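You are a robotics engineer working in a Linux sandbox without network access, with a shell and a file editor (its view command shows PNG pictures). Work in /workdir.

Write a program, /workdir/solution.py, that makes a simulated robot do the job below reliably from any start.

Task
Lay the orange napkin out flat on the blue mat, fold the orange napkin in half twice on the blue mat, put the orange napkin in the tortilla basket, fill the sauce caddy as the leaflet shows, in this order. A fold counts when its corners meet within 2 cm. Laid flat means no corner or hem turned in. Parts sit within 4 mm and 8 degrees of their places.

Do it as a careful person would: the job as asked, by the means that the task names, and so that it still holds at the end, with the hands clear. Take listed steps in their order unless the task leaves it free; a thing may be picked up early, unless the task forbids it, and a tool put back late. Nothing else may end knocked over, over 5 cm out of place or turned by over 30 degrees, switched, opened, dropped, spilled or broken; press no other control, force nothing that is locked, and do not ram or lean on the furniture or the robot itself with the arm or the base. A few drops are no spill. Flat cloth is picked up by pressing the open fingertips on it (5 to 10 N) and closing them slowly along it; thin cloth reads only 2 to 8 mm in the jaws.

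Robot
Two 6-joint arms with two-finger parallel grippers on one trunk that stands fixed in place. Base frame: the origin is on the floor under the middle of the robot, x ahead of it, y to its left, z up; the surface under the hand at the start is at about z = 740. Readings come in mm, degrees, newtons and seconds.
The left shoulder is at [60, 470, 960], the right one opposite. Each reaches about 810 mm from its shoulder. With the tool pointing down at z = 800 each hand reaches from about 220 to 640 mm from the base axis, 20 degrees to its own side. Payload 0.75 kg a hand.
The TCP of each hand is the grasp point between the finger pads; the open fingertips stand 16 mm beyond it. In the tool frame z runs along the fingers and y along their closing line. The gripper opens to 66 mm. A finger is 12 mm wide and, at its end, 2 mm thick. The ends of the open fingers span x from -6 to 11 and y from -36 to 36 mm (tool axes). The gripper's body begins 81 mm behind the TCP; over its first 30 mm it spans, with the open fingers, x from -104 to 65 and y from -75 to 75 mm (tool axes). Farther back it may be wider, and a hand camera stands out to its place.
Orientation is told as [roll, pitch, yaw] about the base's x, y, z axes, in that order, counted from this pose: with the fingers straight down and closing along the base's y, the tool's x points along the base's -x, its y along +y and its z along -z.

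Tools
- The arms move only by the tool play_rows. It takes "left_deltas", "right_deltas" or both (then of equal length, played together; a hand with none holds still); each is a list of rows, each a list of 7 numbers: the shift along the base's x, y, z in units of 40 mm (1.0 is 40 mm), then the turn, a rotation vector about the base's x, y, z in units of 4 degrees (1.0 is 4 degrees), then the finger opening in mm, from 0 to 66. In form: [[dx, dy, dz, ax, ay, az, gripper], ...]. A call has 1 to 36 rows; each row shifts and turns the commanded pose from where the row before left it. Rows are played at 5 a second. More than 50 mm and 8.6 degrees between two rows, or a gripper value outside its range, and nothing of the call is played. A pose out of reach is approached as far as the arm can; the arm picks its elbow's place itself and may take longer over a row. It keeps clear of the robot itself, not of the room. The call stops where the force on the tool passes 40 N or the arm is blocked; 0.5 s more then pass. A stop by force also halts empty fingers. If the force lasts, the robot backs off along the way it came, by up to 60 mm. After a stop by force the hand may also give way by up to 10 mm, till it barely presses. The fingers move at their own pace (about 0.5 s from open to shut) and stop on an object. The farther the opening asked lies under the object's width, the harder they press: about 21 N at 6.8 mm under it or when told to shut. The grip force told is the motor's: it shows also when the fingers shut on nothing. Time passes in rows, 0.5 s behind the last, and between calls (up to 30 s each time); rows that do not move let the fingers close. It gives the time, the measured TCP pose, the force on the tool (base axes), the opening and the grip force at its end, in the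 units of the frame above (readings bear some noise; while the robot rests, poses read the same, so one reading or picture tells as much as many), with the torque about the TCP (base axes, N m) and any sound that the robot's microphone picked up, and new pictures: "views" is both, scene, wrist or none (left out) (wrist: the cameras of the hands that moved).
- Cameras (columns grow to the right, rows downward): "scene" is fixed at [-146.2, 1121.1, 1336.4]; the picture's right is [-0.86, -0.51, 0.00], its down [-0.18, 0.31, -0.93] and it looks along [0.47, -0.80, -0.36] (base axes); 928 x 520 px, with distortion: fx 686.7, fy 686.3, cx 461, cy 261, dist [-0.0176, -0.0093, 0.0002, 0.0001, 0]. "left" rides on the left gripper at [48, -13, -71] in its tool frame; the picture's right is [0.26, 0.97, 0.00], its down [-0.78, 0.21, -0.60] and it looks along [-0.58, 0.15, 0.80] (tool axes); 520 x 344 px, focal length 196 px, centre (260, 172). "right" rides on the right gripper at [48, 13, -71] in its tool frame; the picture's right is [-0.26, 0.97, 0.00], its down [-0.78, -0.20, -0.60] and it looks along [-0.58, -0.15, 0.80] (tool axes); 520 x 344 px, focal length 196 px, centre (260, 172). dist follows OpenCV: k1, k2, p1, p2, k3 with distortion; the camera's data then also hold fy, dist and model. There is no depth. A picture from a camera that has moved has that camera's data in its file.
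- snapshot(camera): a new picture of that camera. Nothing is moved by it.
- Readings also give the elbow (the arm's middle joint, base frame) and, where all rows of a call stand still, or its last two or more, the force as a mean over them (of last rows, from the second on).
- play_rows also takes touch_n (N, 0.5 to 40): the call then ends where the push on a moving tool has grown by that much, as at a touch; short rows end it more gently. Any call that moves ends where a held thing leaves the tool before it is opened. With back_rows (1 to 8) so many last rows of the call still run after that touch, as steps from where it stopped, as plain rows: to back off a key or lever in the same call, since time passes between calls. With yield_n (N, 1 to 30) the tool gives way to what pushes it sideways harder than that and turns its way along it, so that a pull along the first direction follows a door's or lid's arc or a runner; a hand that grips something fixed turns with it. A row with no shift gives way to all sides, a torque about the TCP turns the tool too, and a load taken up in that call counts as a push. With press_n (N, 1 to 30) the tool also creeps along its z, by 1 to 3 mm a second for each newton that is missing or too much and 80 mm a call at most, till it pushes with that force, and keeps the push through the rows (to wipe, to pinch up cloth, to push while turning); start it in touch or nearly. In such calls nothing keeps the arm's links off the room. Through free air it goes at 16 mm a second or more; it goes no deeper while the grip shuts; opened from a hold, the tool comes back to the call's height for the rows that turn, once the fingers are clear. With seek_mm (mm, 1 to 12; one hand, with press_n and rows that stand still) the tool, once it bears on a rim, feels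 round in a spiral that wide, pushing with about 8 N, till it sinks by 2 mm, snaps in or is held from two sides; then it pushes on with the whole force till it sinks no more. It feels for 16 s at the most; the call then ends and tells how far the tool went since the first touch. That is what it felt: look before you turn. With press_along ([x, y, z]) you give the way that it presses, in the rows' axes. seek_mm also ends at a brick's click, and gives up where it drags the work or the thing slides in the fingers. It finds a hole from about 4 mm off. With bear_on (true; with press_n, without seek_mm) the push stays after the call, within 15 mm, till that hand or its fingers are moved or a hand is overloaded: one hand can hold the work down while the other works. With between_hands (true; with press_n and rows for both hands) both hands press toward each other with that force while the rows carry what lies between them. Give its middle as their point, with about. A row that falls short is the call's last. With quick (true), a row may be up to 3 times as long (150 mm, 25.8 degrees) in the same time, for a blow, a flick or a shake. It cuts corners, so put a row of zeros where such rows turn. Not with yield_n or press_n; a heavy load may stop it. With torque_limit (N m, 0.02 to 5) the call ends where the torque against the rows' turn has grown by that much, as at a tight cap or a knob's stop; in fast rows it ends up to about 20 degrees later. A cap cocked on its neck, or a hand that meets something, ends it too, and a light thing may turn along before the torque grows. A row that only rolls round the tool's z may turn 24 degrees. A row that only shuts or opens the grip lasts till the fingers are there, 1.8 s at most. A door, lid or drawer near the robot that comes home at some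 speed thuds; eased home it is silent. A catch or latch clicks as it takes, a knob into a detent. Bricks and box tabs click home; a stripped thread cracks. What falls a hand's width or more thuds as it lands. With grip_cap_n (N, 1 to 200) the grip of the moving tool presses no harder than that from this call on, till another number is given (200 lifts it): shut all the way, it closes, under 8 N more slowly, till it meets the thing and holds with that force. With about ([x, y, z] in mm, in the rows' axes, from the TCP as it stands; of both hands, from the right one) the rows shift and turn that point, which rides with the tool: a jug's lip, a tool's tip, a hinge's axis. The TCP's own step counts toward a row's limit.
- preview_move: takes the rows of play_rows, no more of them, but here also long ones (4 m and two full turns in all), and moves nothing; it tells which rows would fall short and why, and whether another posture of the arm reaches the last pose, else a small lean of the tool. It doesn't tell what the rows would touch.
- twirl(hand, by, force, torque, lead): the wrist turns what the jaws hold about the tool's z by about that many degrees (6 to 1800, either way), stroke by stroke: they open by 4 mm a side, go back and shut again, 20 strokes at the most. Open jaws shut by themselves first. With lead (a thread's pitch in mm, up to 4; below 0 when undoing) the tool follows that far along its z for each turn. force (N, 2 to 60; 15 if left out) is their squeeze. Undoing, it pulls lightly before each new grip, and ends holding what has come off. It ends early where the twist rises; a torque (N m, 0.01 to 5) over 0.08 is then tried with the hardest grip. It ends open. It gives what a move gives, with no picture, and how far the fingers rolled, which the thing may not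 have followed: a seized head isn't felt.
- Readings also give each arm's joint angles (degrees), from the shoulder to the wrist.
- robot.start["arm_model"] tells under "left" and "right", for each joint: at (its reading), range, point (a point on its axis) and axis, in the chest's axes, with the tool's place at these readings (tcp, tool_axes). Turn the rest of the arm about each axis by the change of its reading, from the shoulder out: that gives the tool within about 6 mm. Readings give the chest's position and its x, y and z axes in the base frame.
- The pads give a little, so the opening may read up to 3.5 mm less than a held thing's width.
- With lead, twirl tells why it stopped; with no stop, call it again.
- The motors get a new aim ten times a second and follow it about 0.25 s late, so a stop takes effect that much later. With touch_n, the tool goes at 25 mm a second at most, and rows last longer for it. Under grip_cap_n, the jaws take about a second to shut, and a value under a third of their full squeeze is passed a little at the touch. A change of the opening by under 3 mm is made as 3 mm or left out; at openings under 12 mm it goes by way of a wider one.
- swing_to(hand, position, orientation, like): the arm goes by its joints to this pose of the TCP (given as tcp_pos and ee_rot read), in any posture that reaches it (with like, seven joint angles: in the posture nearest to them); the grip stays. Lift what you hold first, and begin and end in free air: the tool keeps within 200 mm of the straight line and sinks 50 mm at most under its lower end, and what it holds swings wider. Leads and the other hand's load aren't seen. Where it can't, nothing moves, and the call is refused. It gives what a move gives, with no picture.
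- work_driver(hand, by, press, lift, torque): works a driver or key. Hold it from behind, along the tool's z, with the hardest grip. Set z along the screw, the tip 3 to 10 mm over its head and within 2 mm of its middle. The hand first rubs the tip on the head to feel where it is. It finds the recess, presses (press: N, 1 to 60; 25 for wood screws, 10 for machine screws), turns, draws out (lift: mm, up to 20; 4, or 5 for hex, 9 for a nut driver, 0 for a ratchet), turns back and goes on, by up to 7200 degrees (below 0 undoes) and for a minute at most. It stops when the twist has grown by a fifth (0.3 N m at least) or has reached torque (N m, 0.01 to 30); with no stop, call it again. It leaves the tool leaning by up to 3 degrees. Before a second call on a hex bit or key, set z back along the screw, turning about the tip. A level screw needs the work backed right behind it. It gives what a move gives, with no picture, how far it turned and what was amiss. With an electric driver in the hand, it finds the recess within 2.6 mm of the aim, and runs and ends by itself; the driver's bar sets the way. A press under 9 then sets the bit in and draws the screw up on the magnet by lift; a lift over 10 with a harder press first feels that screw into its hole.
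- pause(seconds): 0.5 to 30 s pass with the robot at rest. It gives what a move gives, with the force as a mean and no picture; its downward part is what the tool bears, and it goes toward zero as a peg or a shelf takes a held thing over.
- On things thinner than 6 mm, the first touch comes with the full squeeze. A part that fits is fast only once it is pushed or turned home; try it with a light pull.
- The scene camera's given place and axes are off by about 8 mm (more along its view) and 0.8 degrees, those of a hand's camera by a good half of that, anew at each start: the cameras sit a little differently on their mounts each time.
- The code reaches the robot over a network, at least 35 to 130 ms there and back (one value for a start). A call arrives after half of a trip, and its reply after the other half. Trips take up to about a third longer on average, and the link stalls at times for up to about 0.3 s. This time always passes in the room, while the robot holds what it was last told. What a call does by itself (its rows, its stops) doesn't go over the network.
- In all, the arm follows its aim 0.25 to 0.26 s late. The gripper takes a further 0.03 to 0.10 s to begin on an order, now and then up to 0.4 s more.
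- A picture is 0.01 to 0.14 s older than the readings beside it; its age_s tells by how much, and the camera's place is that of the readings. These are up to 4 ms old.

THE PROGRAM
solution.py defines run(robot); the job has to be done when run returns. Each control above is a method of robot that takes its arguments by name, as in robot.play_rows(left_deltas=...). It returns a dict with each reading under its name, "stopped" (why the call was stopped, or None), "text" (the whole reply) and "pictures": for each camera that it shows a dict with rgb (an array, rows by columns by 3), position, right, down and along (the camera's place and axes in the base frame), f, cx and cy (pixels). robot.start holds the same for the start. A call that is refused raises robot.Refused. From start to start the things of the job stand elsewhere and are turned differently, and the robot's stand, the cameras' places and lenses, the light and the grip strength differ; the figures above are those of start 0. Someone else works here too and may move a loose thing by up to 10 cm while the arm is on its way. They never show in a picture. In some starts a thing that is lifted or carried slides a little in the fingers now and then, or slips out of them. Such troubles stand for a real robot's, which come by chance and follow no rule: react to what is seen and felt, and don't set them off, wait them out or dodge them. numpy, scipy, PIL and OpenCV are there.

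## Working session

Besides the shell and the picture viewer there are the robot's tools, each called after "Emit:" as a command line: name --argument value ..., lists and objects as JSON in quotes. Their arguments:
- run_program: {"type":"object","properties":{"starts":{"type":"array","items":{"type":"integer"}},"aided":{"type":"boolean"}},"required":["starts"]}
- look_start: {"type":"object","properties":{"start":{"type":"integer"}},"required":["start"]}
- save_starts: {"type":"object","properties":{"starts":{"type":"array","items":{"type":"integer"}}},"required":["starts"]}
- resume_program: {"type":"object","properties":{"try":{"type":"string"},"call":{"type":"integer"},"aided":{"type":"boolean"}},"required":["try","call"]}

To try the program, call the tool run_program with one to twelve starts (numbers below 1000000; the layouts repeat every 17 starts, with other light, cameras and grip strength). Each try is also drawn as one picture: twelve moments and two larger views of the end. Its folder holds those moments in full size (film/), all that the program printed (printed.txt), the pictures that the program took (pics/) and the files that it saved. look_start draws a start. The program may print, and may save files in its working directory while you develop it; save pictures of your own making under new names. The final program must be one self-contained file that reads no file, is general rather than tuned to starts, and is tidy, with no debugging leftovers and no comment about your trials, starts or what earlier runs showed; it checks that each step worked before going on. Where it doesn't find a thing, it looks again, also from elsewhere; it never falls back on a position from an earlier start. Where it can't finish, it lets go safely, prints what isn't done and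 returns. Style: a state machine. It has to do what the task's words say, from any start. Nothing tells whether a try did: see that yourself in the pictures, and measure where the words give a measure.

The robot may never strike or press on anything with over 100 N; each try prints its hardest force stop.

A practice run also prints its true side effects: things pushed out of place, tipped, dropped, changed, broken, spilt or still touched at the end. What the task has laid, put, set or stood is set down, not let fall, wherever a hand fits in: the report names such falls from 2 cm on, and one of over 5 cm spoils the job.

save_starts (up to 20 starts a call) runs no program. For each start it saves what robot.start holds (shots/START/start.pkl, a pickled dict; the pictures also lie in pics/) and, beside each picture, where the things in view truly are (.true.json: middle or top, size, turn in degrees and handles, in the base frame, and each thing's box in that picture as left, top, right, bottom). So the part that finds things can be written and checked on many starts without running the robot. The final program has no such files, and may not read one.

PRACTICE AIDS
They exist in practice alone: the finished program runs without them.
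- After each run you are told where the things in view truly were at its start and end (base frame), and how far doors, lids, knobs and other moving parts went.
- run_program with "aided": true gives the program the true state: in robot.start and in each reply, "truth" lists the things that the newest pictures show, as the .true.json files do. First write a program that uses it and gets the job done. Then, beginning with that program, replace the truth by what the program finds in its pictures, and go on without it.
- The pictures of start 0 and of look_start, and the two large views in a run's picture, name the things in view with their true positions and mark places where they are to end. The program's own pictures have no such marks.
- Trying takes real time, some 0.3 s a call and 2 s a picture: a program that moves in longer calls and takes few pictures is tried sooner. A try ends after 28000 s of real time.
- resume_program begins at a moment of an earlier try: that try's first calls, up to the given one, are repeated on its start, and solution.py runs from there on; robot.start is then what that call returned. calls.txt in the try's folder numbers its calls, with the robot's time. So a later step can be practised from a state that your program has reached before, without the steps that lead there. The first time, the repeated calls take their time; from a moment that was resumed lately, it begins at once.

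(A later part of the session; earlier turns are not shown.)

```bash
cd /workdir; head -c 29000 src/g_napkin.py
```

```text
# ---------------------------------------------------------------- spreading the napkin

class Spreader:
    """Lays the napkin out by lifting it at two tips, again and again, until these are two corners."""

    def __init__(self, hands):
        self.hands, self.rig, self.room = hands, hands.rig, hands.room
        x, y = self.room.mat[:2]
        self.home = np.array([max(x - 30, 415), min(y + 36, -18)])    # the middle of the spread napkin
        self.shuns = []     # points where taking hold led nowhere
        self.let_go = []    # points where the fingers last left the napkin
        self.shares = []    # how much of it showed before each lift by two tips, since the last by one
        self.stalls = 0     # how many of these lifts in a row gained nothing

    def improve(self, sheet):
        """Lift the napkin and lay it down once more; false if no part of it is in reach."""
        share = sheet.area / SIZE ** 2
        self.stalls = self.stalls + 1 if share < min(0.6, max(self.shares, default=0) + 0.05) else 0
        self.shuns += self.let_go * bool(self.stalls)
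        self.shares.append(share)
        stuck = self.stalls >= 3 or len(self.shares) >= 14 or is_folded(sheet, 1) or is_folded(sheet, 2)
        if self.lies_on_mat(sheet) and not stuck and self.spread(sheet):
            return True
        self.shares = []
        return self.draw_out(sheet)

    def lies_on_mat(self, sheet):
        return mat_distance(sheet.middle, self.room.mat) < 20

    def is_ready(self, sheet):
        """Whether it lies flat on the mat, within reach; a small flaw that keeps coming back is let be."""
        return (sheet.is_flat(slack=min(sum(share > 0.9 for share in self.shares), 6))
                and abs(bearing(sheet.axes[0])) < 18 and np.abs(sheet.middle - self.home).max() < 45
                and mat_distance(sheet.corners, self.room.mat).max() < 5)

    def merit(self, sheet, tip):
        """How well worth taking a tip is. What trailed farthest behind the hands is mostly a corner."""
        behind = norm(sheet.outline - np.mean(self.let_go or [sheet.middle], 0))
        trailed = bool(self.let_go) and behind[tip] > max(behind.max() - 15, 280 - 40 * len(self.let_go))
        shunned = sum(norm(sheet.outline[tip] - other) < 45 for other in self.shuns[-4:])
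        return max(sheet.cornerness(tip), 0.9 * (trailed and sheet.area < 0.6 * SIZE ** 2)) - 0.6 * shunned

    def take(self, grabs, stances):
        """Pinch the napkin; lets go again unless every hand holds cloth."""
        self.let_go = []
        if self.hands.hover(grabs, stances) and self.hands.pinch(grabs, stances):
            self.shuns.clear()
            return True
        note('untaken')  # dev
        self.shuns += [grab.point for side, grab in grabs.items() if not self.hands.grips(side)]
        self.hands.release(45)
        return False

    def draw_out(self, sheet, depth=26.0):
        """Lift the napkin by one tip and draw it out across the mat; false if no tip is in reach."""
        order = sorted(sheet.tips, key=lambda tip: -norm(sheet.outline[tip] - sheet.middle)
                       - 100 * self.merit(sheet, tip))
        spots = [sheet.inside(tip, depth) for tip in order] + [(sheet.middle, along(0))]
        for point, inward in spots:
            for side in HANDS[::1 if point[1] > self.room.mat[1] - 20 else -1]:
                grabs = {side: Grab(point, inward, 46, strict=45)}
                stances = self.hands.plan(grabs)
                if stances:
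                    note('one', side=side, xy=point)  # dev
                    if self.take(grabs, stances):
                        self.hands.carry([({side: at(self.rig.tip(side), 900)}, 45)])
                        self.trail(side)
                    return True
        return False

    def trail(self, side):
        """Let the napkin hang from one hand, then trail it onto the mat."""
        hands, sign = self.hands, self.rig.arms[side].sign
        hands.headings[side] = -45 * sign
        first, last = self.room.mat[:2] + [-170, -90 * sign], self.room.mat[:2] + [125, 140 * sign]
        if hands.carry([({side: at(self.room.mat[:2] + [0, 150 * sign], 1170)}, 45)]):
            hands.carry([({side: at(first + share * (last - first), z)}, 42)
                         for share, z in ((0, 1170), (0.15, 1090), (0.6, 900), (1, MAT_Z + 14))])
            self.let_go = [last]
        hands.release()

    def pairs(self, sheet):
        """Pairs of tips, those first that are most like two corners with a hem between them."""
        ranked = []
        for pair in itertools.combinations(sheet.tips, 2):
            span = sheet.outline[pair[0]] - sheet.outline[pair[1]]
            length, hem = norm(span), sheet.hem_between(*pair)
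            if length > 150:
                score = hem + 0.4 * min(length, SIZE) - 1.5 * max(length - SIZE - 10, 0)
                score += 30 * abs(span[1]) / length - 80 * (length < 250 and sheet.area > 0.58 * SIZE ** 2)
                score += sum(100 * self.merit(sheet, tip) for tip in pair)
                ranked.append((-score, pair, hem))
        return [entry[1:] for entry in sorted(ranked)[:8]]

    @staticmethod
    def grabs_for(sheet, pair, hem, by_edge):
        """Ways to take two tips, one in each hand: (grabs, turn that squares them, penalty)."""
        for tips in (pair, pair[::-1]):
            left, right = sheet.outline[list(tips)]
            leftward = unit(left - right)
            swing = wrap(90 - bearing(leftward))
            if abs(swing) > 112:
                continue
            if not by_edge:
                yield {side: Grab(*sheet.inside(tip, 25), 46) for side, tip in zip(HANDS, tips)}, swing, 4.0
            if hem > 0.6 * norm(left - right) and (hem > 240 or min(sheet.bend[list(tips)]) > 45):
                inward = across(leftward) * np.sign(across(leftward) @ (sheet.middle - left))
                edges = [sheet.outline[norm(sheet.outline - point + 8 * inward).argmin()]
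                         for point in (left - 12 * leftward, right + 12 * leftward)]
                yield {side: EdgeGrab(edge, inward, 27) for side, edge in zip(HANDS, edges)}, swing, 0.0

    def spread(self, sheet):
        """Take two tips, let the napkin hang taut between them and lay it out; false if none will do."""
        # Only a grip on the very edge leaves no lasting tuck, so it comes first once the corners lie free.
        for by_edge, (pair, hem) in itertools.product((sheet.area > 0.6 * SIZE ** 2, False), self.pairs(sheet)):
            options = []
            for grabs, swing, penalty in self.grabs_for(sheet, pair, hem, by_edge):
                stances = self.hands.plan(grabs)
                if stances:
                    cost = sum(stance[0] for stance in stances.values()) + (swing / 70) ** 2 + penalty
                    options.append((cost, grabs, stances, swing))
            if options:
                _, grabs, stances, swing = min(options, key=lambda option: option[0])
                note('two', a=grabs['left'].point, b=grabs['right'].point, hem=hem, psi=swing, edge=isinstance(grabs['left'], EdgeGrab), way=1)  # dev
                if self.take(grabs, stances):
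                    self.lay_out(swing, 135 if isinstance(grabs["left"], EdgeGrab) else 131)
                return True
        return False

    def lay_out(self, swing, widest):
        """Hang the napkin squarely in front of the robot and trail it onto the mat."""
        rig, hands = self.rig, self.hands
        tips = hands.tips()
        half = min(norm(tips["left"] - tips["right"]) / 2, widest) - 8

        def both(x, z):
            return {side: at(self.home + [x, arm.sign * half], z) for side, arm in rig.arms.items()}

        held = hands.carry([({side: at(tip, 860) for side, tip in tips.items()}, 45)])
        for side in HANDS:
            hands.headings[side] += swing
        if held and hands.carry([(both(-85, 1110), 45)]):
            half = self.draw_taut(widest) - 2
            note('taut', span=2 * half + 4)  # dev
            if self.shares[-1] < 0.45:
                hands.shake()
            end = SIZE / 2 - 10
            if hands.holding() and hands.carry(
                    [(both(end - 392, 1110), 45), (both(end - 200, 932), 40), (both(end - 40, 790), 40),
                     (both(end, MAT_Z + 18), 20)]):
                self.let_go = [tip[:2] + [15, 0] for tip in hands.tips().values()]
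                hands.slip_off(along(0), OPT['dip'])
                return
        self.after_slip()

    def draw_taut(self, widest):
        """The hands part until they feel the pull; gives half their distance."""
        rig = self.rig
        rig.move({side: pose(rig.tip(side) + [0, 3 * arm.sign, 0], pace=4) for side, arm in rig.arms.items()})
        rest = widest - norm(rig.tip("left") - rig.tip("right")) / 2
        if rest > 2:
            steps = int(np.ceil(rest / 5))
            rig.play({side: [[0, arm.sign * rest / steps / 40, 0, 0, 0, 0, 0]] * steps
                      for side, arm in rig.arms.items()}, touch_n=4)
        return norm(rig.tip("left") - rig.tip("right")) / 2

    def after_slip(self):
        """Bring down what is still held."""
        hands = self.hands
        note('slip', why=self.rig.stopped)  # dev
        hands.forget_empty()
        if len(hands.headings) == 1 and hands.tips().popitem()[1][2] > MAT_Z + 110:
            self.trail(*hands.headings)
        elif hands.headings:
            hands.carry([({side: at(tip, MAT_Z + 16) for side, tip in hands.tips().items()}, 30)])
            hands.release()


# ---------------------------------------------------------------- folding the napkin and putting it away

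HALF = 147.0    # from the hems to the crease of a true fold
STRIP = 6.0     # so much of the lower hem is left bare after the first fold, for the fingers to catch


class Folder:
    """Folds the napkin by lifting its midline and trailing it down again; draws it into the basket."""

    def __init__(self, hands, flat):
        self.hands, self.rig, self.margins = hands, hands.rig, flat.margins()
        self.home = np.array([max(hands.room.mat[0] - 172, 313) + HALF / 2, -34])    # of the halved napkin
        self.misses = 0    # how often the lower layer stayed behind

    def middle_stripe(self, first, second):
        """How far the middle stripe lies from the midline between two hems, towards the second."""
        return (self.margins[first] - self.margins[second]) / 2

    def take_line(self, grabs, stances, layers):
        """Pinch both ends of a line; true if both hands hold."""
        if not (stances and self.hands.hover(grabs, stances)):
            return False
        for side, grab in grabs.items():
            grab.aim(self.hands.close_up(side, MAT_Z + 2 * layers))
        return self.hands.pinch(grabs, stances)

    def hang_and_lay(self, stances, spine, onward, run):
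        """Lift the held midline until the halves hang, and trail them over `run` so that it ends at `spine`.

        The hems touch down sliding, so that no corner turns under.
        """
        hands, tips, line = self.hands, self.hands.tips(), across(onward)
        half = norm(tips["left"] - tips["right"]) / 2 + 1.5
        swing = turn([0, 0, wrap(bearing(line) - bearing(tips["left"] - tips["right"]))])
        path = (run, 150, 22), (run, 146, 22), (run - 62, 116, 16), (0.35 * run, 62, 22), (12, 18, 14)
        ways = {side: [pose(at(tip, MAT_Z + 150), pace=22)] + [
            pose(at(spine - back * onward + self.rig.arms[side].sign * half * line, MAT_Z + height),
                 swing @ stances[side][2], pace=pace) for back, height, pace in path]
            for side, tip in tips.items()}
        return self.lay_down(ways, onward)

    def lay_down(self, ways, onward):
        """Carry the held edge to the ends of these ways and let go; false if it got lost."""
        if self.rig.move(ways) and self.hands.holding():
            self.hands.slip_off(onward)
            return True
        note('lost', why=self.rig.stopped)  # dev
        self.hands.set_down()
        return False

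    def fold_once(self, flat):
        """The near half ends on top of the far half."""
        (away, rightward), corners = flat.axes, flat.corners
        shift = OPT['shift']  # dev
        stripe = (self.middle_stripe("near", "far") + shift) * away
        grabs = {side: LineGrab(corners[ends].mean(0) - shift * away, sign * rightward, 11, stripe)
                 for side, ends, sign in (("left", [0, 3], 1), ("right", [1, 2], -1))}
        stances = self.hands.plan(grabs)
        if not self.take_line(grabs, stances, 1):
            self.hands.unpinch(grabs)
            return False
        return self.hang_and_lay(stances, self.home + [HALF / 2, 0], along(0), 215)

    def fold_twice(self, halved):
        """The right half ends on top of the left. The left hand, leaning, catches the bare lower hem."""
        away, rightward = halved.axes
        hem, heading = halved.edge_near(halved.corners[:2].mean(0), away), bearing(away)
        stripe = self.middle_stripe("left", "right") * rightward
        grabs = {"left": LineGrab(hem, away, OPT['inset'], stripe),
                 "right": LineGrab(halved.edge_near(hem + HALF * away, -away), -away, 15, stripe, at_hem=False)}
        crease, arm = at(grabs["right"].point, MAT_Z), self.rig.arms["right"]
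        tilt = min(range(0, 20, 2), key=lambda tilt: max(arm.overreach(tool(heading, tilt), crease), 0))
        stances = {"left": (0, heading, tool(heading, 27 + tilt)), "right": (0, heading, tool(heading, tilt))}
        if not (self.take_line(grabs, stances, 2) and self.both_layers_rise(grabs["left"])):
            self.hands.unpinch(grabs)
            return False
        return self.hang_and_lay(stances, self.home + [-4, 56], along(90), 182)

    def both_layers_rise(self, grab):
        """Lift a little more and see whether the mat has come bare where the hem lay."""
        self.rig.move({side: pose(at(tip, MAT_Z + 34), pace=10) for side, tip in self.hands.tips().items()}, rest=1)
        view = self.rig.view("left")
        pixels = view.project([at(grab.point + (depth - grab.inset) * grab.inward + aside * across(grab.inward), MAT_Z + 1)
                               for depth in (3, 5, 7, 9) for aside in (-4, 0, 4)])
        bare = np.mean(sample(view.rgb[..., 2], pixels) > sample(view.rgb[..., 0], pixels))
        note('mid2', bare=100 * bare, w=self.rig.arms['left'].width)  # dev
        self.misses += bare < 0.5
        return bare >= 0.5

    def mend_once(self, halved):
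        """Draw the top layer until an even strip of the lower hem lies bare; true once it does."""
        hands, (away, rightward) = self.hands, halved.axes
        hems = {aside: halved.edge_near(halved.corners[:2].mean(0) - aside * rightward, away)
                for aside in (92, 20, -20, -92)}
        goals = hands.poise({"left": hems[92] + 48 * away, "right": hems[-92] + 48 * away}, bearing(away), MAT_Z + 4)
        for attempt in range(6 if goals else 0):
            views = [hands.close_up(side, MAT_Z + 2.5) for side in HANDS]
            strips = np.array([views[aside < 0].bare_strip(hem, away, self.margins["near"])
                               for aside, hem in hems.items()])
            note('strips', mm=strips, _hems=hems, _away=away, P=REC.state())  # dev
            # Where nothing lies bare, the top layer overhangs by an unknown length.
            ends = np.where(strips[[0, 3]] > 2, strips[[0, 3]], -4)
            middle = strips[1:3].mean()
            shifts = STRIP - 1 - ends
            shifts += np.clip(STRIP + 1.5 * self.misses - middle - shifts.mean(), 0, 5)
            if np.abs(shifts).max() < 3 + attempt / 2 and middle > STRIP - 2:
                return True
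            aside = 0.55 * (shifts[1] - shifts[0]) * rightward
            hands.nudge(goals, {side: shift * away + aside for side, shift in zip(HANDS, shifts)})
        return False

    def mend_twice(self, folded, slack):
        """If the top corner lies on the lower ones, press them flat and give true; else draw it towards them."""
        hands, corner, (near, right, _, left) = self.hands, folded.corners[1], folded.sides()
        away, leftward = inwards = folded.axes * [[1], [-1]]
        goals = hands.poise({"right": corner + 42 * inwards.sum(0)}, bearing(inwards.sum(0)), MAT_Z + 7)
        if not goals:
            return False
        view = hands.close_up("right", MAT_Z + 6)
        strips = np.array([view.bare_strip(corner + 45 * leftward, away, self.margins["near"]),
                           view.bare_strip(corner + 45 * away, leftward, self.margins["right"])])
        # Where the upper half overhangs, the outline is longer or wider for it.
        overhangs = np.array([right - left - 4, 2 * (near - HALF - 2)]) * (strips < [STRIP + 4, 3])
        misses = np.where(overhangs > 0, -overhangs, strips - [STRIP, 0])
        note('quarter', strips=strips, sides=folded.sides(), miss=misses, P=REC.state(), _corner=corner, _in=inwards)  # dev
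        if norm(misses * [1.5, 1]) > 13 + slack:
            hands.nudge(goals, {"right": -misses @ inwards})
            return False
        if OPT['dab']:  # dev
            hands.dab("right", goals["right"], corner + strips @ inwards)
        return True

    def put_away(self, folded, basket):
        """Take the napkin by its spine and trail it over the rim into the basket."""
        hands, inward = self.hands, folded.axes[1]
        grabs = {"left": EdgeGrab(folded.edge_near(folded.corners[[0, 3]].mean(0), inward), inward, 48, True)}
        stances = hands.plan(grabs)
        if not (stances and hands.hover(grabs, stances) and hands.pinch(grabs, stances)):
            hands.release()
            return False
        self.rig.picture('left'); note('taken', _c=REC.corners() if REC.truth else None)  # dev
        start, ahead = self.rig.tip("left")[:2], along(90 + basket[2])
        end = basket[:2] + 40 * ahead
        guides = np.array([start, start - 110 * inward, end - 170 * ahead, end])
        tail, way = start + 90 * inward, []
        for u in np.linspace(0, 1, 15)[1:]:
            point = np.dot([(1 - u) ** 3, 3 * u * (1 - u) ** 2, 3 * u * u * (1 - u), u ** 3], guides)
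            pull = unit(point - tail)
            tail = point - 90 * pull
            height = np.interp(norm(end - point), [0, 25, 115, 200, 300], [20, 32, 65, 65, 24])
            heading = stances["left"][1] + wrap(bearing(pull) - bearing(-inward))
            way.append(pose(at(point, MAT_Z + height), tool(heading), pace=22))
        return self.lay_down({"left": way}, ahead)


def is_folded(sheet, quarters):
    """Whether the outline is about that of so many quarters of the napkin, side by side."""
    sides = np.tile([quarters * HALF, HALF], 2)
    return 0.85 < sheet.area / (quarters * HALF ** 2) < 1.3 and np.abs(sheet.sides() - sides - 3).max() < 24


def lies_in(sheet, basket):
    return np.abs((sheet.outline - basket[:2]) @ turn2(basket[2])).max() < BASKET_HALF - 4
```

```bash
cd /workdir; cat src/e_sheet.py src/m_job.py; cat dev/f3.py
```

```text
# ---------------------------------------------------------------- the napkin as it lies

SIZE = 300.0              # of the napkin
CELL = 2.0                # size of a cell of the top view
PITCH = 40.0              # of the pale stripes
MARGINS = (23.5, 34.0)    # from a hem to the middle of the first pale stripe


class Sheet:
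    """The napkin seen from above: its outline, and which parts of that are true hems."""

    def __init__(self, views, mat, centre, half=300.0, z=MAT_Z + 1.5):
        steps = np.arange(-half, half + 1, CELL)
        self.origin = np.asarray(centre[:2]) - half
        grid = np.stack(np.meshgrid(steps + centre[0], steps + centre[1], [z]), -1)[:, :, 0]
        warmth, pale, glow, straw, weight = [], [], [], [], []
        for view in views:
            pixels = view.project(grid)
            image = balanced(view)
            red, green, blue = (sample(image[..., c], pixels) + 3 for c in range(3))
            sharpness = norm(view.project(grid + [1, 0, 0]) - pixels) * norm(
                view.project(grid + [0, 1, 0]) - pixels)
            weight.append(view.sees(pixels) * (red + green + blue > 110) * sharpness ** 2)
            warmth.append(np.minimum((red - blue) / (red + blue) + 0.12,
                                     (red - green) / (red + green) + 0.035))
            pale.append(np.minimum(green / red, 1))
            glow.append(red)
            straw.append((green - blue > 0.54 * (red - blue)) & (green > 1.15 * blue) & (red > green)
                         & (sample(view.rgb[..., 0], pixels) < 248) & (weight[-1] > 0))
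        weight = np.array(weight)
        self.known = weight.sum(0) > 0
        self.pale, glow = (weight * [pale, glow]).sum(1) / (weight.sum(0) + 1e-12)
        warmth = np.where(weight > 0, warmth, 1).min(0)
        on_mat = mat_distance(grid[..., :2], mat) < -15
        straw = cv2.medianBlur(np.uint8(np.any(straw, 0) & ~on_mat), 3)
        basket = cv2.dilate(cv2.erode(straw, np.ones((7, 7))), np.ones((19, 19))) & straw
        self.mask = self.largest_piece(self.known & (warmth > 0) & (basket == 0), glow, on_mat)
        self.area = self.mask.sum() * CELL ** 2
        if self.area > 0:
            self.middle = self.place(np.argwhere(self.mask)[:, ::-1].mean(0))
            self.trace()

    def place(self, cells):
        return self.origin + CELL * np.asarray(cells)

    def read(self, image, points):
        return sample(image.astype(np.float32), (points - self.origin) / CELL)

    def largest_piece(self, cloth, glow, on_mat):
        """The piece with the most orange in it, with its holes filled."""
        orange = cloth & (self.pale > 0.3) & (self.pale < 0.68)
        # Off the mat, pale stripes are told by lying near the orange and being about as bright.
        cloth &= orange | on_mat | maximum_filter(orange, 15) & (glow > 0.58 * maximum_filter(glow * orange, 15))
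        cloth = cv2.morphologyEx(cloth.astype(np.uint8), cv2.MORPH_OPEN, np.ones((3, 3)))
        count, labels = cv2.connectedComponents(cloth)
        orange = np.bincount(labels[orange], minlength=count)
        orange[0] = 0
        mask = np.zeros_like(cloth)
        if orange.max() * CELL ** 2 > 2500:
            piece = (labels == orange.argmax()).astype(np.uint8)
            cv2.drawContours(mask, cv2.findContours(piece, cv2.RETR_EXTERNAL, 1)[0], -1, 1, -1)
        return mask

    def trace(self):
        """The outline at even steps, anticlockwise; its bends, hems and tips."""
        fine = cv2.resize(cv2.GaussianBlur(self.mask * 255, (0, 0), 0.8), None, fx=2, fy=2)
        contour = max(cv2.findContours((fine > 127).astype(np.uint8), cv2.RETR_EXTERNAL, 1)[0], key=len)
        points = self.place((contour[::-1, 0] - 0.5) / 2)
        points = gaussian_filter1d(points, 1.5, axis=0, mode="wrap")
        way = np.r_[0, np.cumsum(norm(np.diff(points, axis=0)))]
        even = np.arange(0, way[-1], CELL)
        self.outline = np.column_stack([np.interp(even, way, part) for part in points.T])
        ahead = np.roll(self.outline, -12, 0) - self.outline
        behind = self.outline - np.roll(self.outline, 12, 0)
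        self.bend = wrap(bearing(ahead.T) - bearing(behind.T))
        self.hem = self.find_hems()
        peaks = (self.bend == maximum_filter1d(self.bend, 21, mode="wrap")) & (self.bend > 28)
        self.tips = np.flatnonzero(peaks)

    def find_hems(self):
        """A hem has a stripe running beside it at the right distance; a crease mostly has not."""
        tangent = np.roll(self.outline, -7, 0) - np.roll(self.outline, 7, 0)
        tangent /= norm(tangent)[:, None] + 1e-9
        inward = across(tangent.T).T
        depths = np.arange(7, 52, 2.0)
        points = (self.outline[:, None, None] + depths[:, None, None] * inward[:, None, None]
                  + np.linspace(-14, 14, 8)[:, None] * tangent[:, None, None])
        profile = np.percentile(self.read(self.pale, points), 30, axis=2)
        inside = self.read(self.mask, points).mean((1, 2)) > 0.8
        dark, light = np.percentile(self.pale[self.mask > 0], [20, 92])
        stripe = np.max([profile[:, np.abs(off) <= 2].max(1) - np.maximum(
            profile[:, (off <= -10) & (off > -26)].mean(1), profile[:, off >= 10].mean(1))
            for off in depths - np.array(MARGINS)[:, None]], 0)
        hem = inside & (stripe > 0.45 * (light - dark))
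        return median_filter(hem.astype(np.uint8), 11, mode="wrap") > 0

    def hem_between(self, first, second):
        """The length of true hem on a nearly straight stretch of outline between two tips."""
        count, length = len(self.outline), 0.0
        for a, b in ((first, second), (second, first)):
            stretch = np.arange(a, a + (b - a) % count) % count
            if len(stretch) * CELL < 1.15 * norm(self.outline[a] - self.outline[b]):
                length = max(length, self.hem[stretch].sum() * CELL)
        return length

    def cornerness(self, tip):
        """How much a tip of the outline looks like one of the napkin's own corners."""
        low, high = sorted(self.hem[(tip + way * np.arange(8, 26)) % len(self.hem)].mean()
                           for way in (-1, 1))
        square = abs(self.bend[tip] - 88) < 30
        return (0.6 * low + 0.4 * high) * square + 0.3 * min(self.bend[tip] / 90, 1.2)

    def inside(self, tip, depth):
        """The point that lies so far inside a tip of the outline, and the way in."""
        point = self.outline[tip]
        cells = self.place(np.argwhere(self.mask)[:, ::-1])
        inward = unit(cells[norm(cells - point) < 45].mean(0) - point)
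        return point + depth * inward, inward

    def corners(self):
        """Where the straight sides meet: near left, near right, far right, far left."""
        axes = turn2(wrap(cv2.minAreaRect(np.float32(self.outline))[2], 90))
        corners = []
        for signs in np.array([[-1, 1], [-1, -1], [1, -1], [1, 1]]):
            points = self.outline @ axes * signs
            corner = points[points.sum(1).argmax()].copy()
            for axis in (0, 1, 0, 1):
                back = corner[1 - axis] - points[:, 1 - axis]
                side = points[(back > 14) & (back < 60) & (points[:, axis] > corner[axis] - 45), axis]
                corner[axis] = np.median(side) if len(side) else corner[axis]
            corners.append(axes @ (corner * signs))
        return np.array(corners)

    def axes(self):
        """The ways along its sides: away from the robot, and to the right."""
        away = unit([-1, -1, 1, 1] @ self.corners + across([-1, 1, 1, -1] @ self.corners))
        return np.array([away, -across(away)])

    def sides(self):
        """Lengths of the near, right, far and left side."""
        return norm(np.roll(self.corners, -1, 0) - self.corners)

    def blunt(self):
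        """How far the outline stays away from each corner."""
        return norm(self.outline - self.corners[:, None]).min(1)

    def along_sides(self):
        """For each side, the numbers of eighteen points of the outline that are spread along it."""
        ends = np.linspace(self.corners, np.roll(self.corners, -1, 0), 22, axis=1)[:, 2:-2]
        return norm(self.outline - ends[..., None, :]).argmin(-1)

    def hemmed(self):
        """For each half of each side, the share that is true hem."""
        return self.hem[self.along_sides()].reshape(8, -1).mean(1)

    def edge_near(self, point, inward):
        """Where the line that runs inward through this point meets the cloth."""
        depths, asides = np.arange(-19.75, 20, 0.5), np.linspace(-6, 6, 5)
        cloth = self.read(self.mask, point + depths[:, None, None] * inward + asides[:, None] * across(inward))
        return point + (20 - 40 * cloth.mean()) * inward

    def margins(self):
        """Of a spread napkin: how far the first stripes lie from the near, far, left and right hem."""
        (away, rightward), edges = self.axes, self.outline[self.along_sides()]
        inward = np.array([away, -rightward, -away, rightward])[:, None]
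        narrow, wide = (self.read(self.pale, edges + margin * inward).mean(1) for margin in MARGINS)
        near, right, far, left = narrow - wide
        return dict(zip(("near", "far", "left", "right"),
                        MARGINS[::1 if near > far else -1] + MARGINS[::1 if left > right else -1]))

    def is_flat(self, slack):
        """Whether it is a full square with true hems and sharp corners, give or take so many mm."""
        return (self.area > 0.91 * SIZE ** 2 and np.abs(self.sides() - SIZE + 6).max() < 11 + slack
                and self.blunt().max() < 6.5 + slack and np.sort(self.hemmed())[int(slack >= 3)] > 0.5)


class CloseUp:
    """Cloth at a given height, as one hand sees it from near by."""

    STEPS = np.arange(-PITCH / 2, PITCH / 2, 0.5)

    def __init__(self, view, z):
        self.view, self.z = view, z

    def scan(self, point, way, run):
        """Warmth, paleness and visibility on short lines along `way`, side by side over the stretch `run`."""
        points = point + self.STEPS[:, None, None] * way + np.linspace(*run, 16)
        pixels = self.view.project(np.insert(points, 2, self.z, axis=-1))
        red, green, blue = (sample(self.view.rgb[..., c].astype(np.float32), pixels) + 3 for c in range(3))
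        return (red - blue) / (red + blue), green / red, self.view.sees(pixels)

    def edge_near(self, point, inward, half=8.0):
        """Where the line that runs inward through this point meets the cloth; the point if that is not seen."""
        warmth, _, seen = self.scan(point, inward, np.outer([-half, half], across(inward)))
        if not seen.any() or np.ptp(warmth[seen]) < 0.35:
            return point
        cloth = (seen & (warmth > np.percentile(warmth[seen], 3) + 0.2)).sum(1) > 0.5 * seen.sum(1)
        return point + self.STEPS[np.convolve(cloth, np.ones(6))[5:].argmax()] * inward

    def stripe_near(self, point, way, run):
        """How far along `way` the nearest pale stripe lies, judged over the stretch `run`."""
        warmth, pale, seen = self.scan(point, way, run)
        seen &= warmth > -0.08
        if seen.sum() < 200:
            return 0.0
        dark, light = np.percentile(pale[seen], [30, 90])
        paleness = (np.clip(pale - dark, 0, light - dark) * seen).sum(1) / (seen.sum(1) + 1)
        return self.STEPS[gaussian_filter1d(paleness, 6, mode="wrap").argmax()]

    def bare_strip(self, point, inward, margin, half=22.0):
        """How much of the lower layers the top one leaves bare near a point of the edge, by its first stripe."""
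        edge = self.edge_near(point, inward, half)
        return 11 + self.stripe_near(edge + (margin + 11) * inward, inward, np.outer([-half, half], across(inward)))


def balanced(view):
    """The picture with the camera's colour cast taken out, judged by the green table."""
    image = view.rgb.astype(np.float32)
    table = is_table(smooth(view.rgb)) & (view.free > 0) & (image.max(2) < 250)
    if table.sum() < 2000:
        return image
    colour = np.median(image[table], 0)
    return image * TABLE_COLOUR * colour[1] / colour


TABLE_COLOUR = np.array([0.82, 1.0, 0.77], np.float32)


# ---------------------------------------------------------------- the job

STEPS = ("lay the napkin out flat", "fold the napkin in half twice", "put the napkin in the basket",
         "fill the sauce caddy")
# Spots to look at for the napkin and the basket, and other places from which to look for the rest.
SPOTS = np.array([(630, 300), (370, 340), (520, 450), (680, 100), (290, 150), (450, -350)], float)
SHIFTS = [(0, 0, 0), (30, 45, -15), (-20, -50, 10)]


class Job:
    """A state machine: each state does one step or one check, and gives the next state."""

    # How often each state may be entered.
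    LIMITS = {"calibrate": 3, "look_around": 3, "spread": 45, "fold_once": 8, "check_halved": 30,
              "fold_twice": 12, "check_folded": 24, "put_away": 8, "check_basket": 12,
              "take_stock": 14, "stand_up": 6, "fill": 20, "check_caddy": 1}

    def __init__(self, robot):
        self.robot, self.rig = robot, Rig(robot)
        self.hands = self.spreader = self.folder = self.filler = None
        self.napkin = self.basket = None    # as they were last seen
        self.done = 0                       # how many of the STEPS
        self.visits = dict.fromkeys(self.LIMITS, 0)
        self.repeats = 0                    # how often the state has followed on itself

    def run(self):
        state = self.calibrate
        state = OPT.pop('from', state)  # dev
        try:
            while state:
                state = enter(self, state)  # dev
                name = state.__name__
                self.visits[name] += 1
                if self.visits[name] > self.LIMITS[name]:
                    raise Trouble(f"too many tries at '{name.replace('_', ' ')}'")
                following = state()
                self.repeats = self.repeats + 1 if following == state else 0
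                state = following
        except (Trouble, self.robot.Refused) as trouble:
            self.give_up(trouble)

    def give_up(self, trouble):
        """Set down what is held, lift the hands and tell what is left."""
        try:
            if self.hands:
                self.hands.set_down()
                self.filler.put_back()
                self.hands.withdraw()
        except self.robot.Refused as refusal:
            print(f"The hands could not be withdrawn: {refusal}")
        print(f"Stopped: {trouble}. Not done: {'; '.join(STEPS[self.done:])}.")
        if self.done == 3:
            print(f"Not in the caddy: {', '.join(self.filler.waiting) or 'unknown'}.")

    # ------------------------------------------------------------ finding things

    def viewpoint(self, name):
        """Another shift of the hand for each visit of a state."""
        return SHIFTS[(self.visits[name] - 1) % len(SHIFTS)]

    def on_mat(self):
        self.napkin = Sheet(self.hands.survey(), self.hands.room.mat, self.hands.room.mat)
        note('look', st=self.st, area=self.napkin.area / 900, **(dict(sides=self.napkin.sides(), blunt=self.napkin.blunt(), hem=self.napkin.hemmed()) if self.napkin.area > 15000 else {}))  # dev
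        return self.napkin

    def find_napkin(self):
        """The napkin, on the mat or anywhere round it."""
        napkin = self.on_mat()
        if napkin.area and self.spreader.lies_on_mat(napkin):
            return napkin
        for spot in [napkin.middle, *SPOTS] if napkin.area else SPOTS:
            for _ in range(2):
                napkin = Sheet([self.hands.look_at(spot)], self.hands.room.mat, spot, 220, MAT_Z + 8)
                note('heap', area=napkin.area / 900)  # dev
                if not napkin.area or norm(napkin.middle - spot) < 70:
                    break
                spot = napkin.middle
            if napkin.area:
                return napkin
        raise Trouble("the napkin is not to be seen")

    def find_basket(self):
        """Look for the basket from more and more places; true once it is found."""
        views = []
        for spot in [SPOTS[1] if self.basket is None else self.basket[:2], *SPOTS[:5]]:
            views.append(self.hands.look_at(spot))
            basket = find_basket(views)
            if basket is not None:
                self.basket = basket
                self.hands.room.posts["basket"] = basket_posts(basket)
                note('basket', at=basket)  # dev
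                return True
        return False

    # ------------------------------------------------------------ the states

    def calibrate(self):
        mat = survey(self.rig, lift=25 * self.repeats)
        if mat is None:
            return self.calibrate
        self.hands = Hands(self.rig, Room(self.rig.arms, mat))
        self.spreader, self.filler = Spreader(self.hands), Filler(self.hands)
        note('cal', mat=mat, _arms={h: a.errors for h, a in self.rig.arms.items()})  # dev
        return self.look_around

    def look_around(self):
        """Learn what stands round the mat, so as to keep clear of it."""
        if not self.filler.take_stock(SHIFTS[self.repeats]) and self.repeats < 2:
            return self.look_around
        if not self.find_basket():
            raise Trouble("the basket is not to be seen")
        return self.spread

    def spread(self):
        self.done = 0
        napkin = self.find_napkin()
        if self.spreader.is_ready(napkin):
            self.done, self.folder = 1, Folder(self.hands, napkin)
            return self.fold_once
        if not self.spreader.improve(napkin):
            raise Trouble("the napkin is out of reach")
        return self.spread

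    def fold_once(self):
        return self.check_halved if self.folder.fold_once(self.napkin) else self.spread

    def check_halved(self):
        if not is_folded(self.on_mat(), 2) or self.repeats == 2 or self.folder.misses > 3:
            return self.spread
        return self.fold_twice if self.folder.mend_once(self.napkin) else self.check_halved

    def fold_twice(self):
        return self.check_folded if self.folder.fold_twice(self.napkin) else self.check_halved

    def check_folded(self):
        if not is_folded(self.on_mat(), 1) or self.repeats == 5:
            return self.spread
        if not self.folder.mend_twice(self.napkin, slack=self.repeats):
            return self.check_folded
        self.done = 2
        return self.put_away

    def put_away(self):
        if not self.find_basket():
            raise Trouble("the basket is not to be seen")
        return self.check_basket if self.folder.put_away(self.napkin, self.basket) else self.check_folded

    def check_basket(self):
        """The napkin must lie in the basket with its corners still together."""
        view = self.hands.look_at(self.basket[:2], back=0)
        napkin = Sheet([view], self.hands.room.mat, self.basket, 180, BASKET_FLOOR + 6)
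        note('inbasket', area=napkin.area / 900, **(dict(sides=napkin.sides(), off=np.abs((napkin.outline - self.basket[:2]) @ turn2(self.basket[2])).max()) if napkin.area else {}))  # dev
        if not (is_folded(napkin, 1) and lies_in(napkin, self.basket)):
            return self.spread
        self.done = 3
        return self.take_stock

    def take_stock(self):
        self.rig.move({"left": self.hands.parked("left")})
        found = self.filler.take_stock(self.viewpoint("take_stock"))
        if not self.filler.waiting:
            return self.check_caddy
        return self.fill if found else self.stand_up

    def stand_up(self):
        """What does not stand on the table may have fallen over."""
        self.filler.stand_up(self.viewpoint("stand_up"))
        return self.take_stock

    def fill(self):
        if not self.filler.set_next():
            return self.take_stock
        return self.fill if self.filler.waiting else self.check_caddy

    def check_caddy(self):
        if not self.filler.all_stand(SHIFTS):
            raise Trouble("not every thing is seen standing in the caddy")
        self.done = 4
        self.hands.withdraw()
        print("Done: the napkin lies folded in the basket and the caddy is filled.")
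        return None


def run(robot):
    Job(robot).run()
def redirect(job,name):
    if REC.t>OPT['until'] and name not in('check_basket','check_folded','check_halved'): raise Trouble('time')
    if OPT['caddy']:
        if name=='spread': return 'take_stock'
        if name=='take_stock' and job.visits[name]>=6 or name=='check_caddy':
            print('caddy',REC.t,job.filler.waiting,job.filler.all_stand(SHIFTS)); OPT['caddy']=False; return 'spread'
        return name
    if name=='take_stock':
        print('BASKET',job.visits['spread'],REC.t,REC.state().split(' ',1)[-1])
        if not OPT.get('whole'): raise Trouble('enough')
    if name in('fold_once','fold_twice','put_away'): print(name,job.visits['spread'],REC.t,REC.state().split(' ',1)[-1])
    return name
def run(robot):
    robot=Rec(robot); v=robot.num
    OPT.update(caddy=False,whole=True,until=540,dip=11*(v%2),shift=9.6*(v//2%2),dab=v//4%2==0,inset=6.5)
    job=Job(robot)
    try: return job.run()
    except Exception: robot.say(traceback.format_exc()); print('CRASH',traceback.format_exc()[-300:])
```

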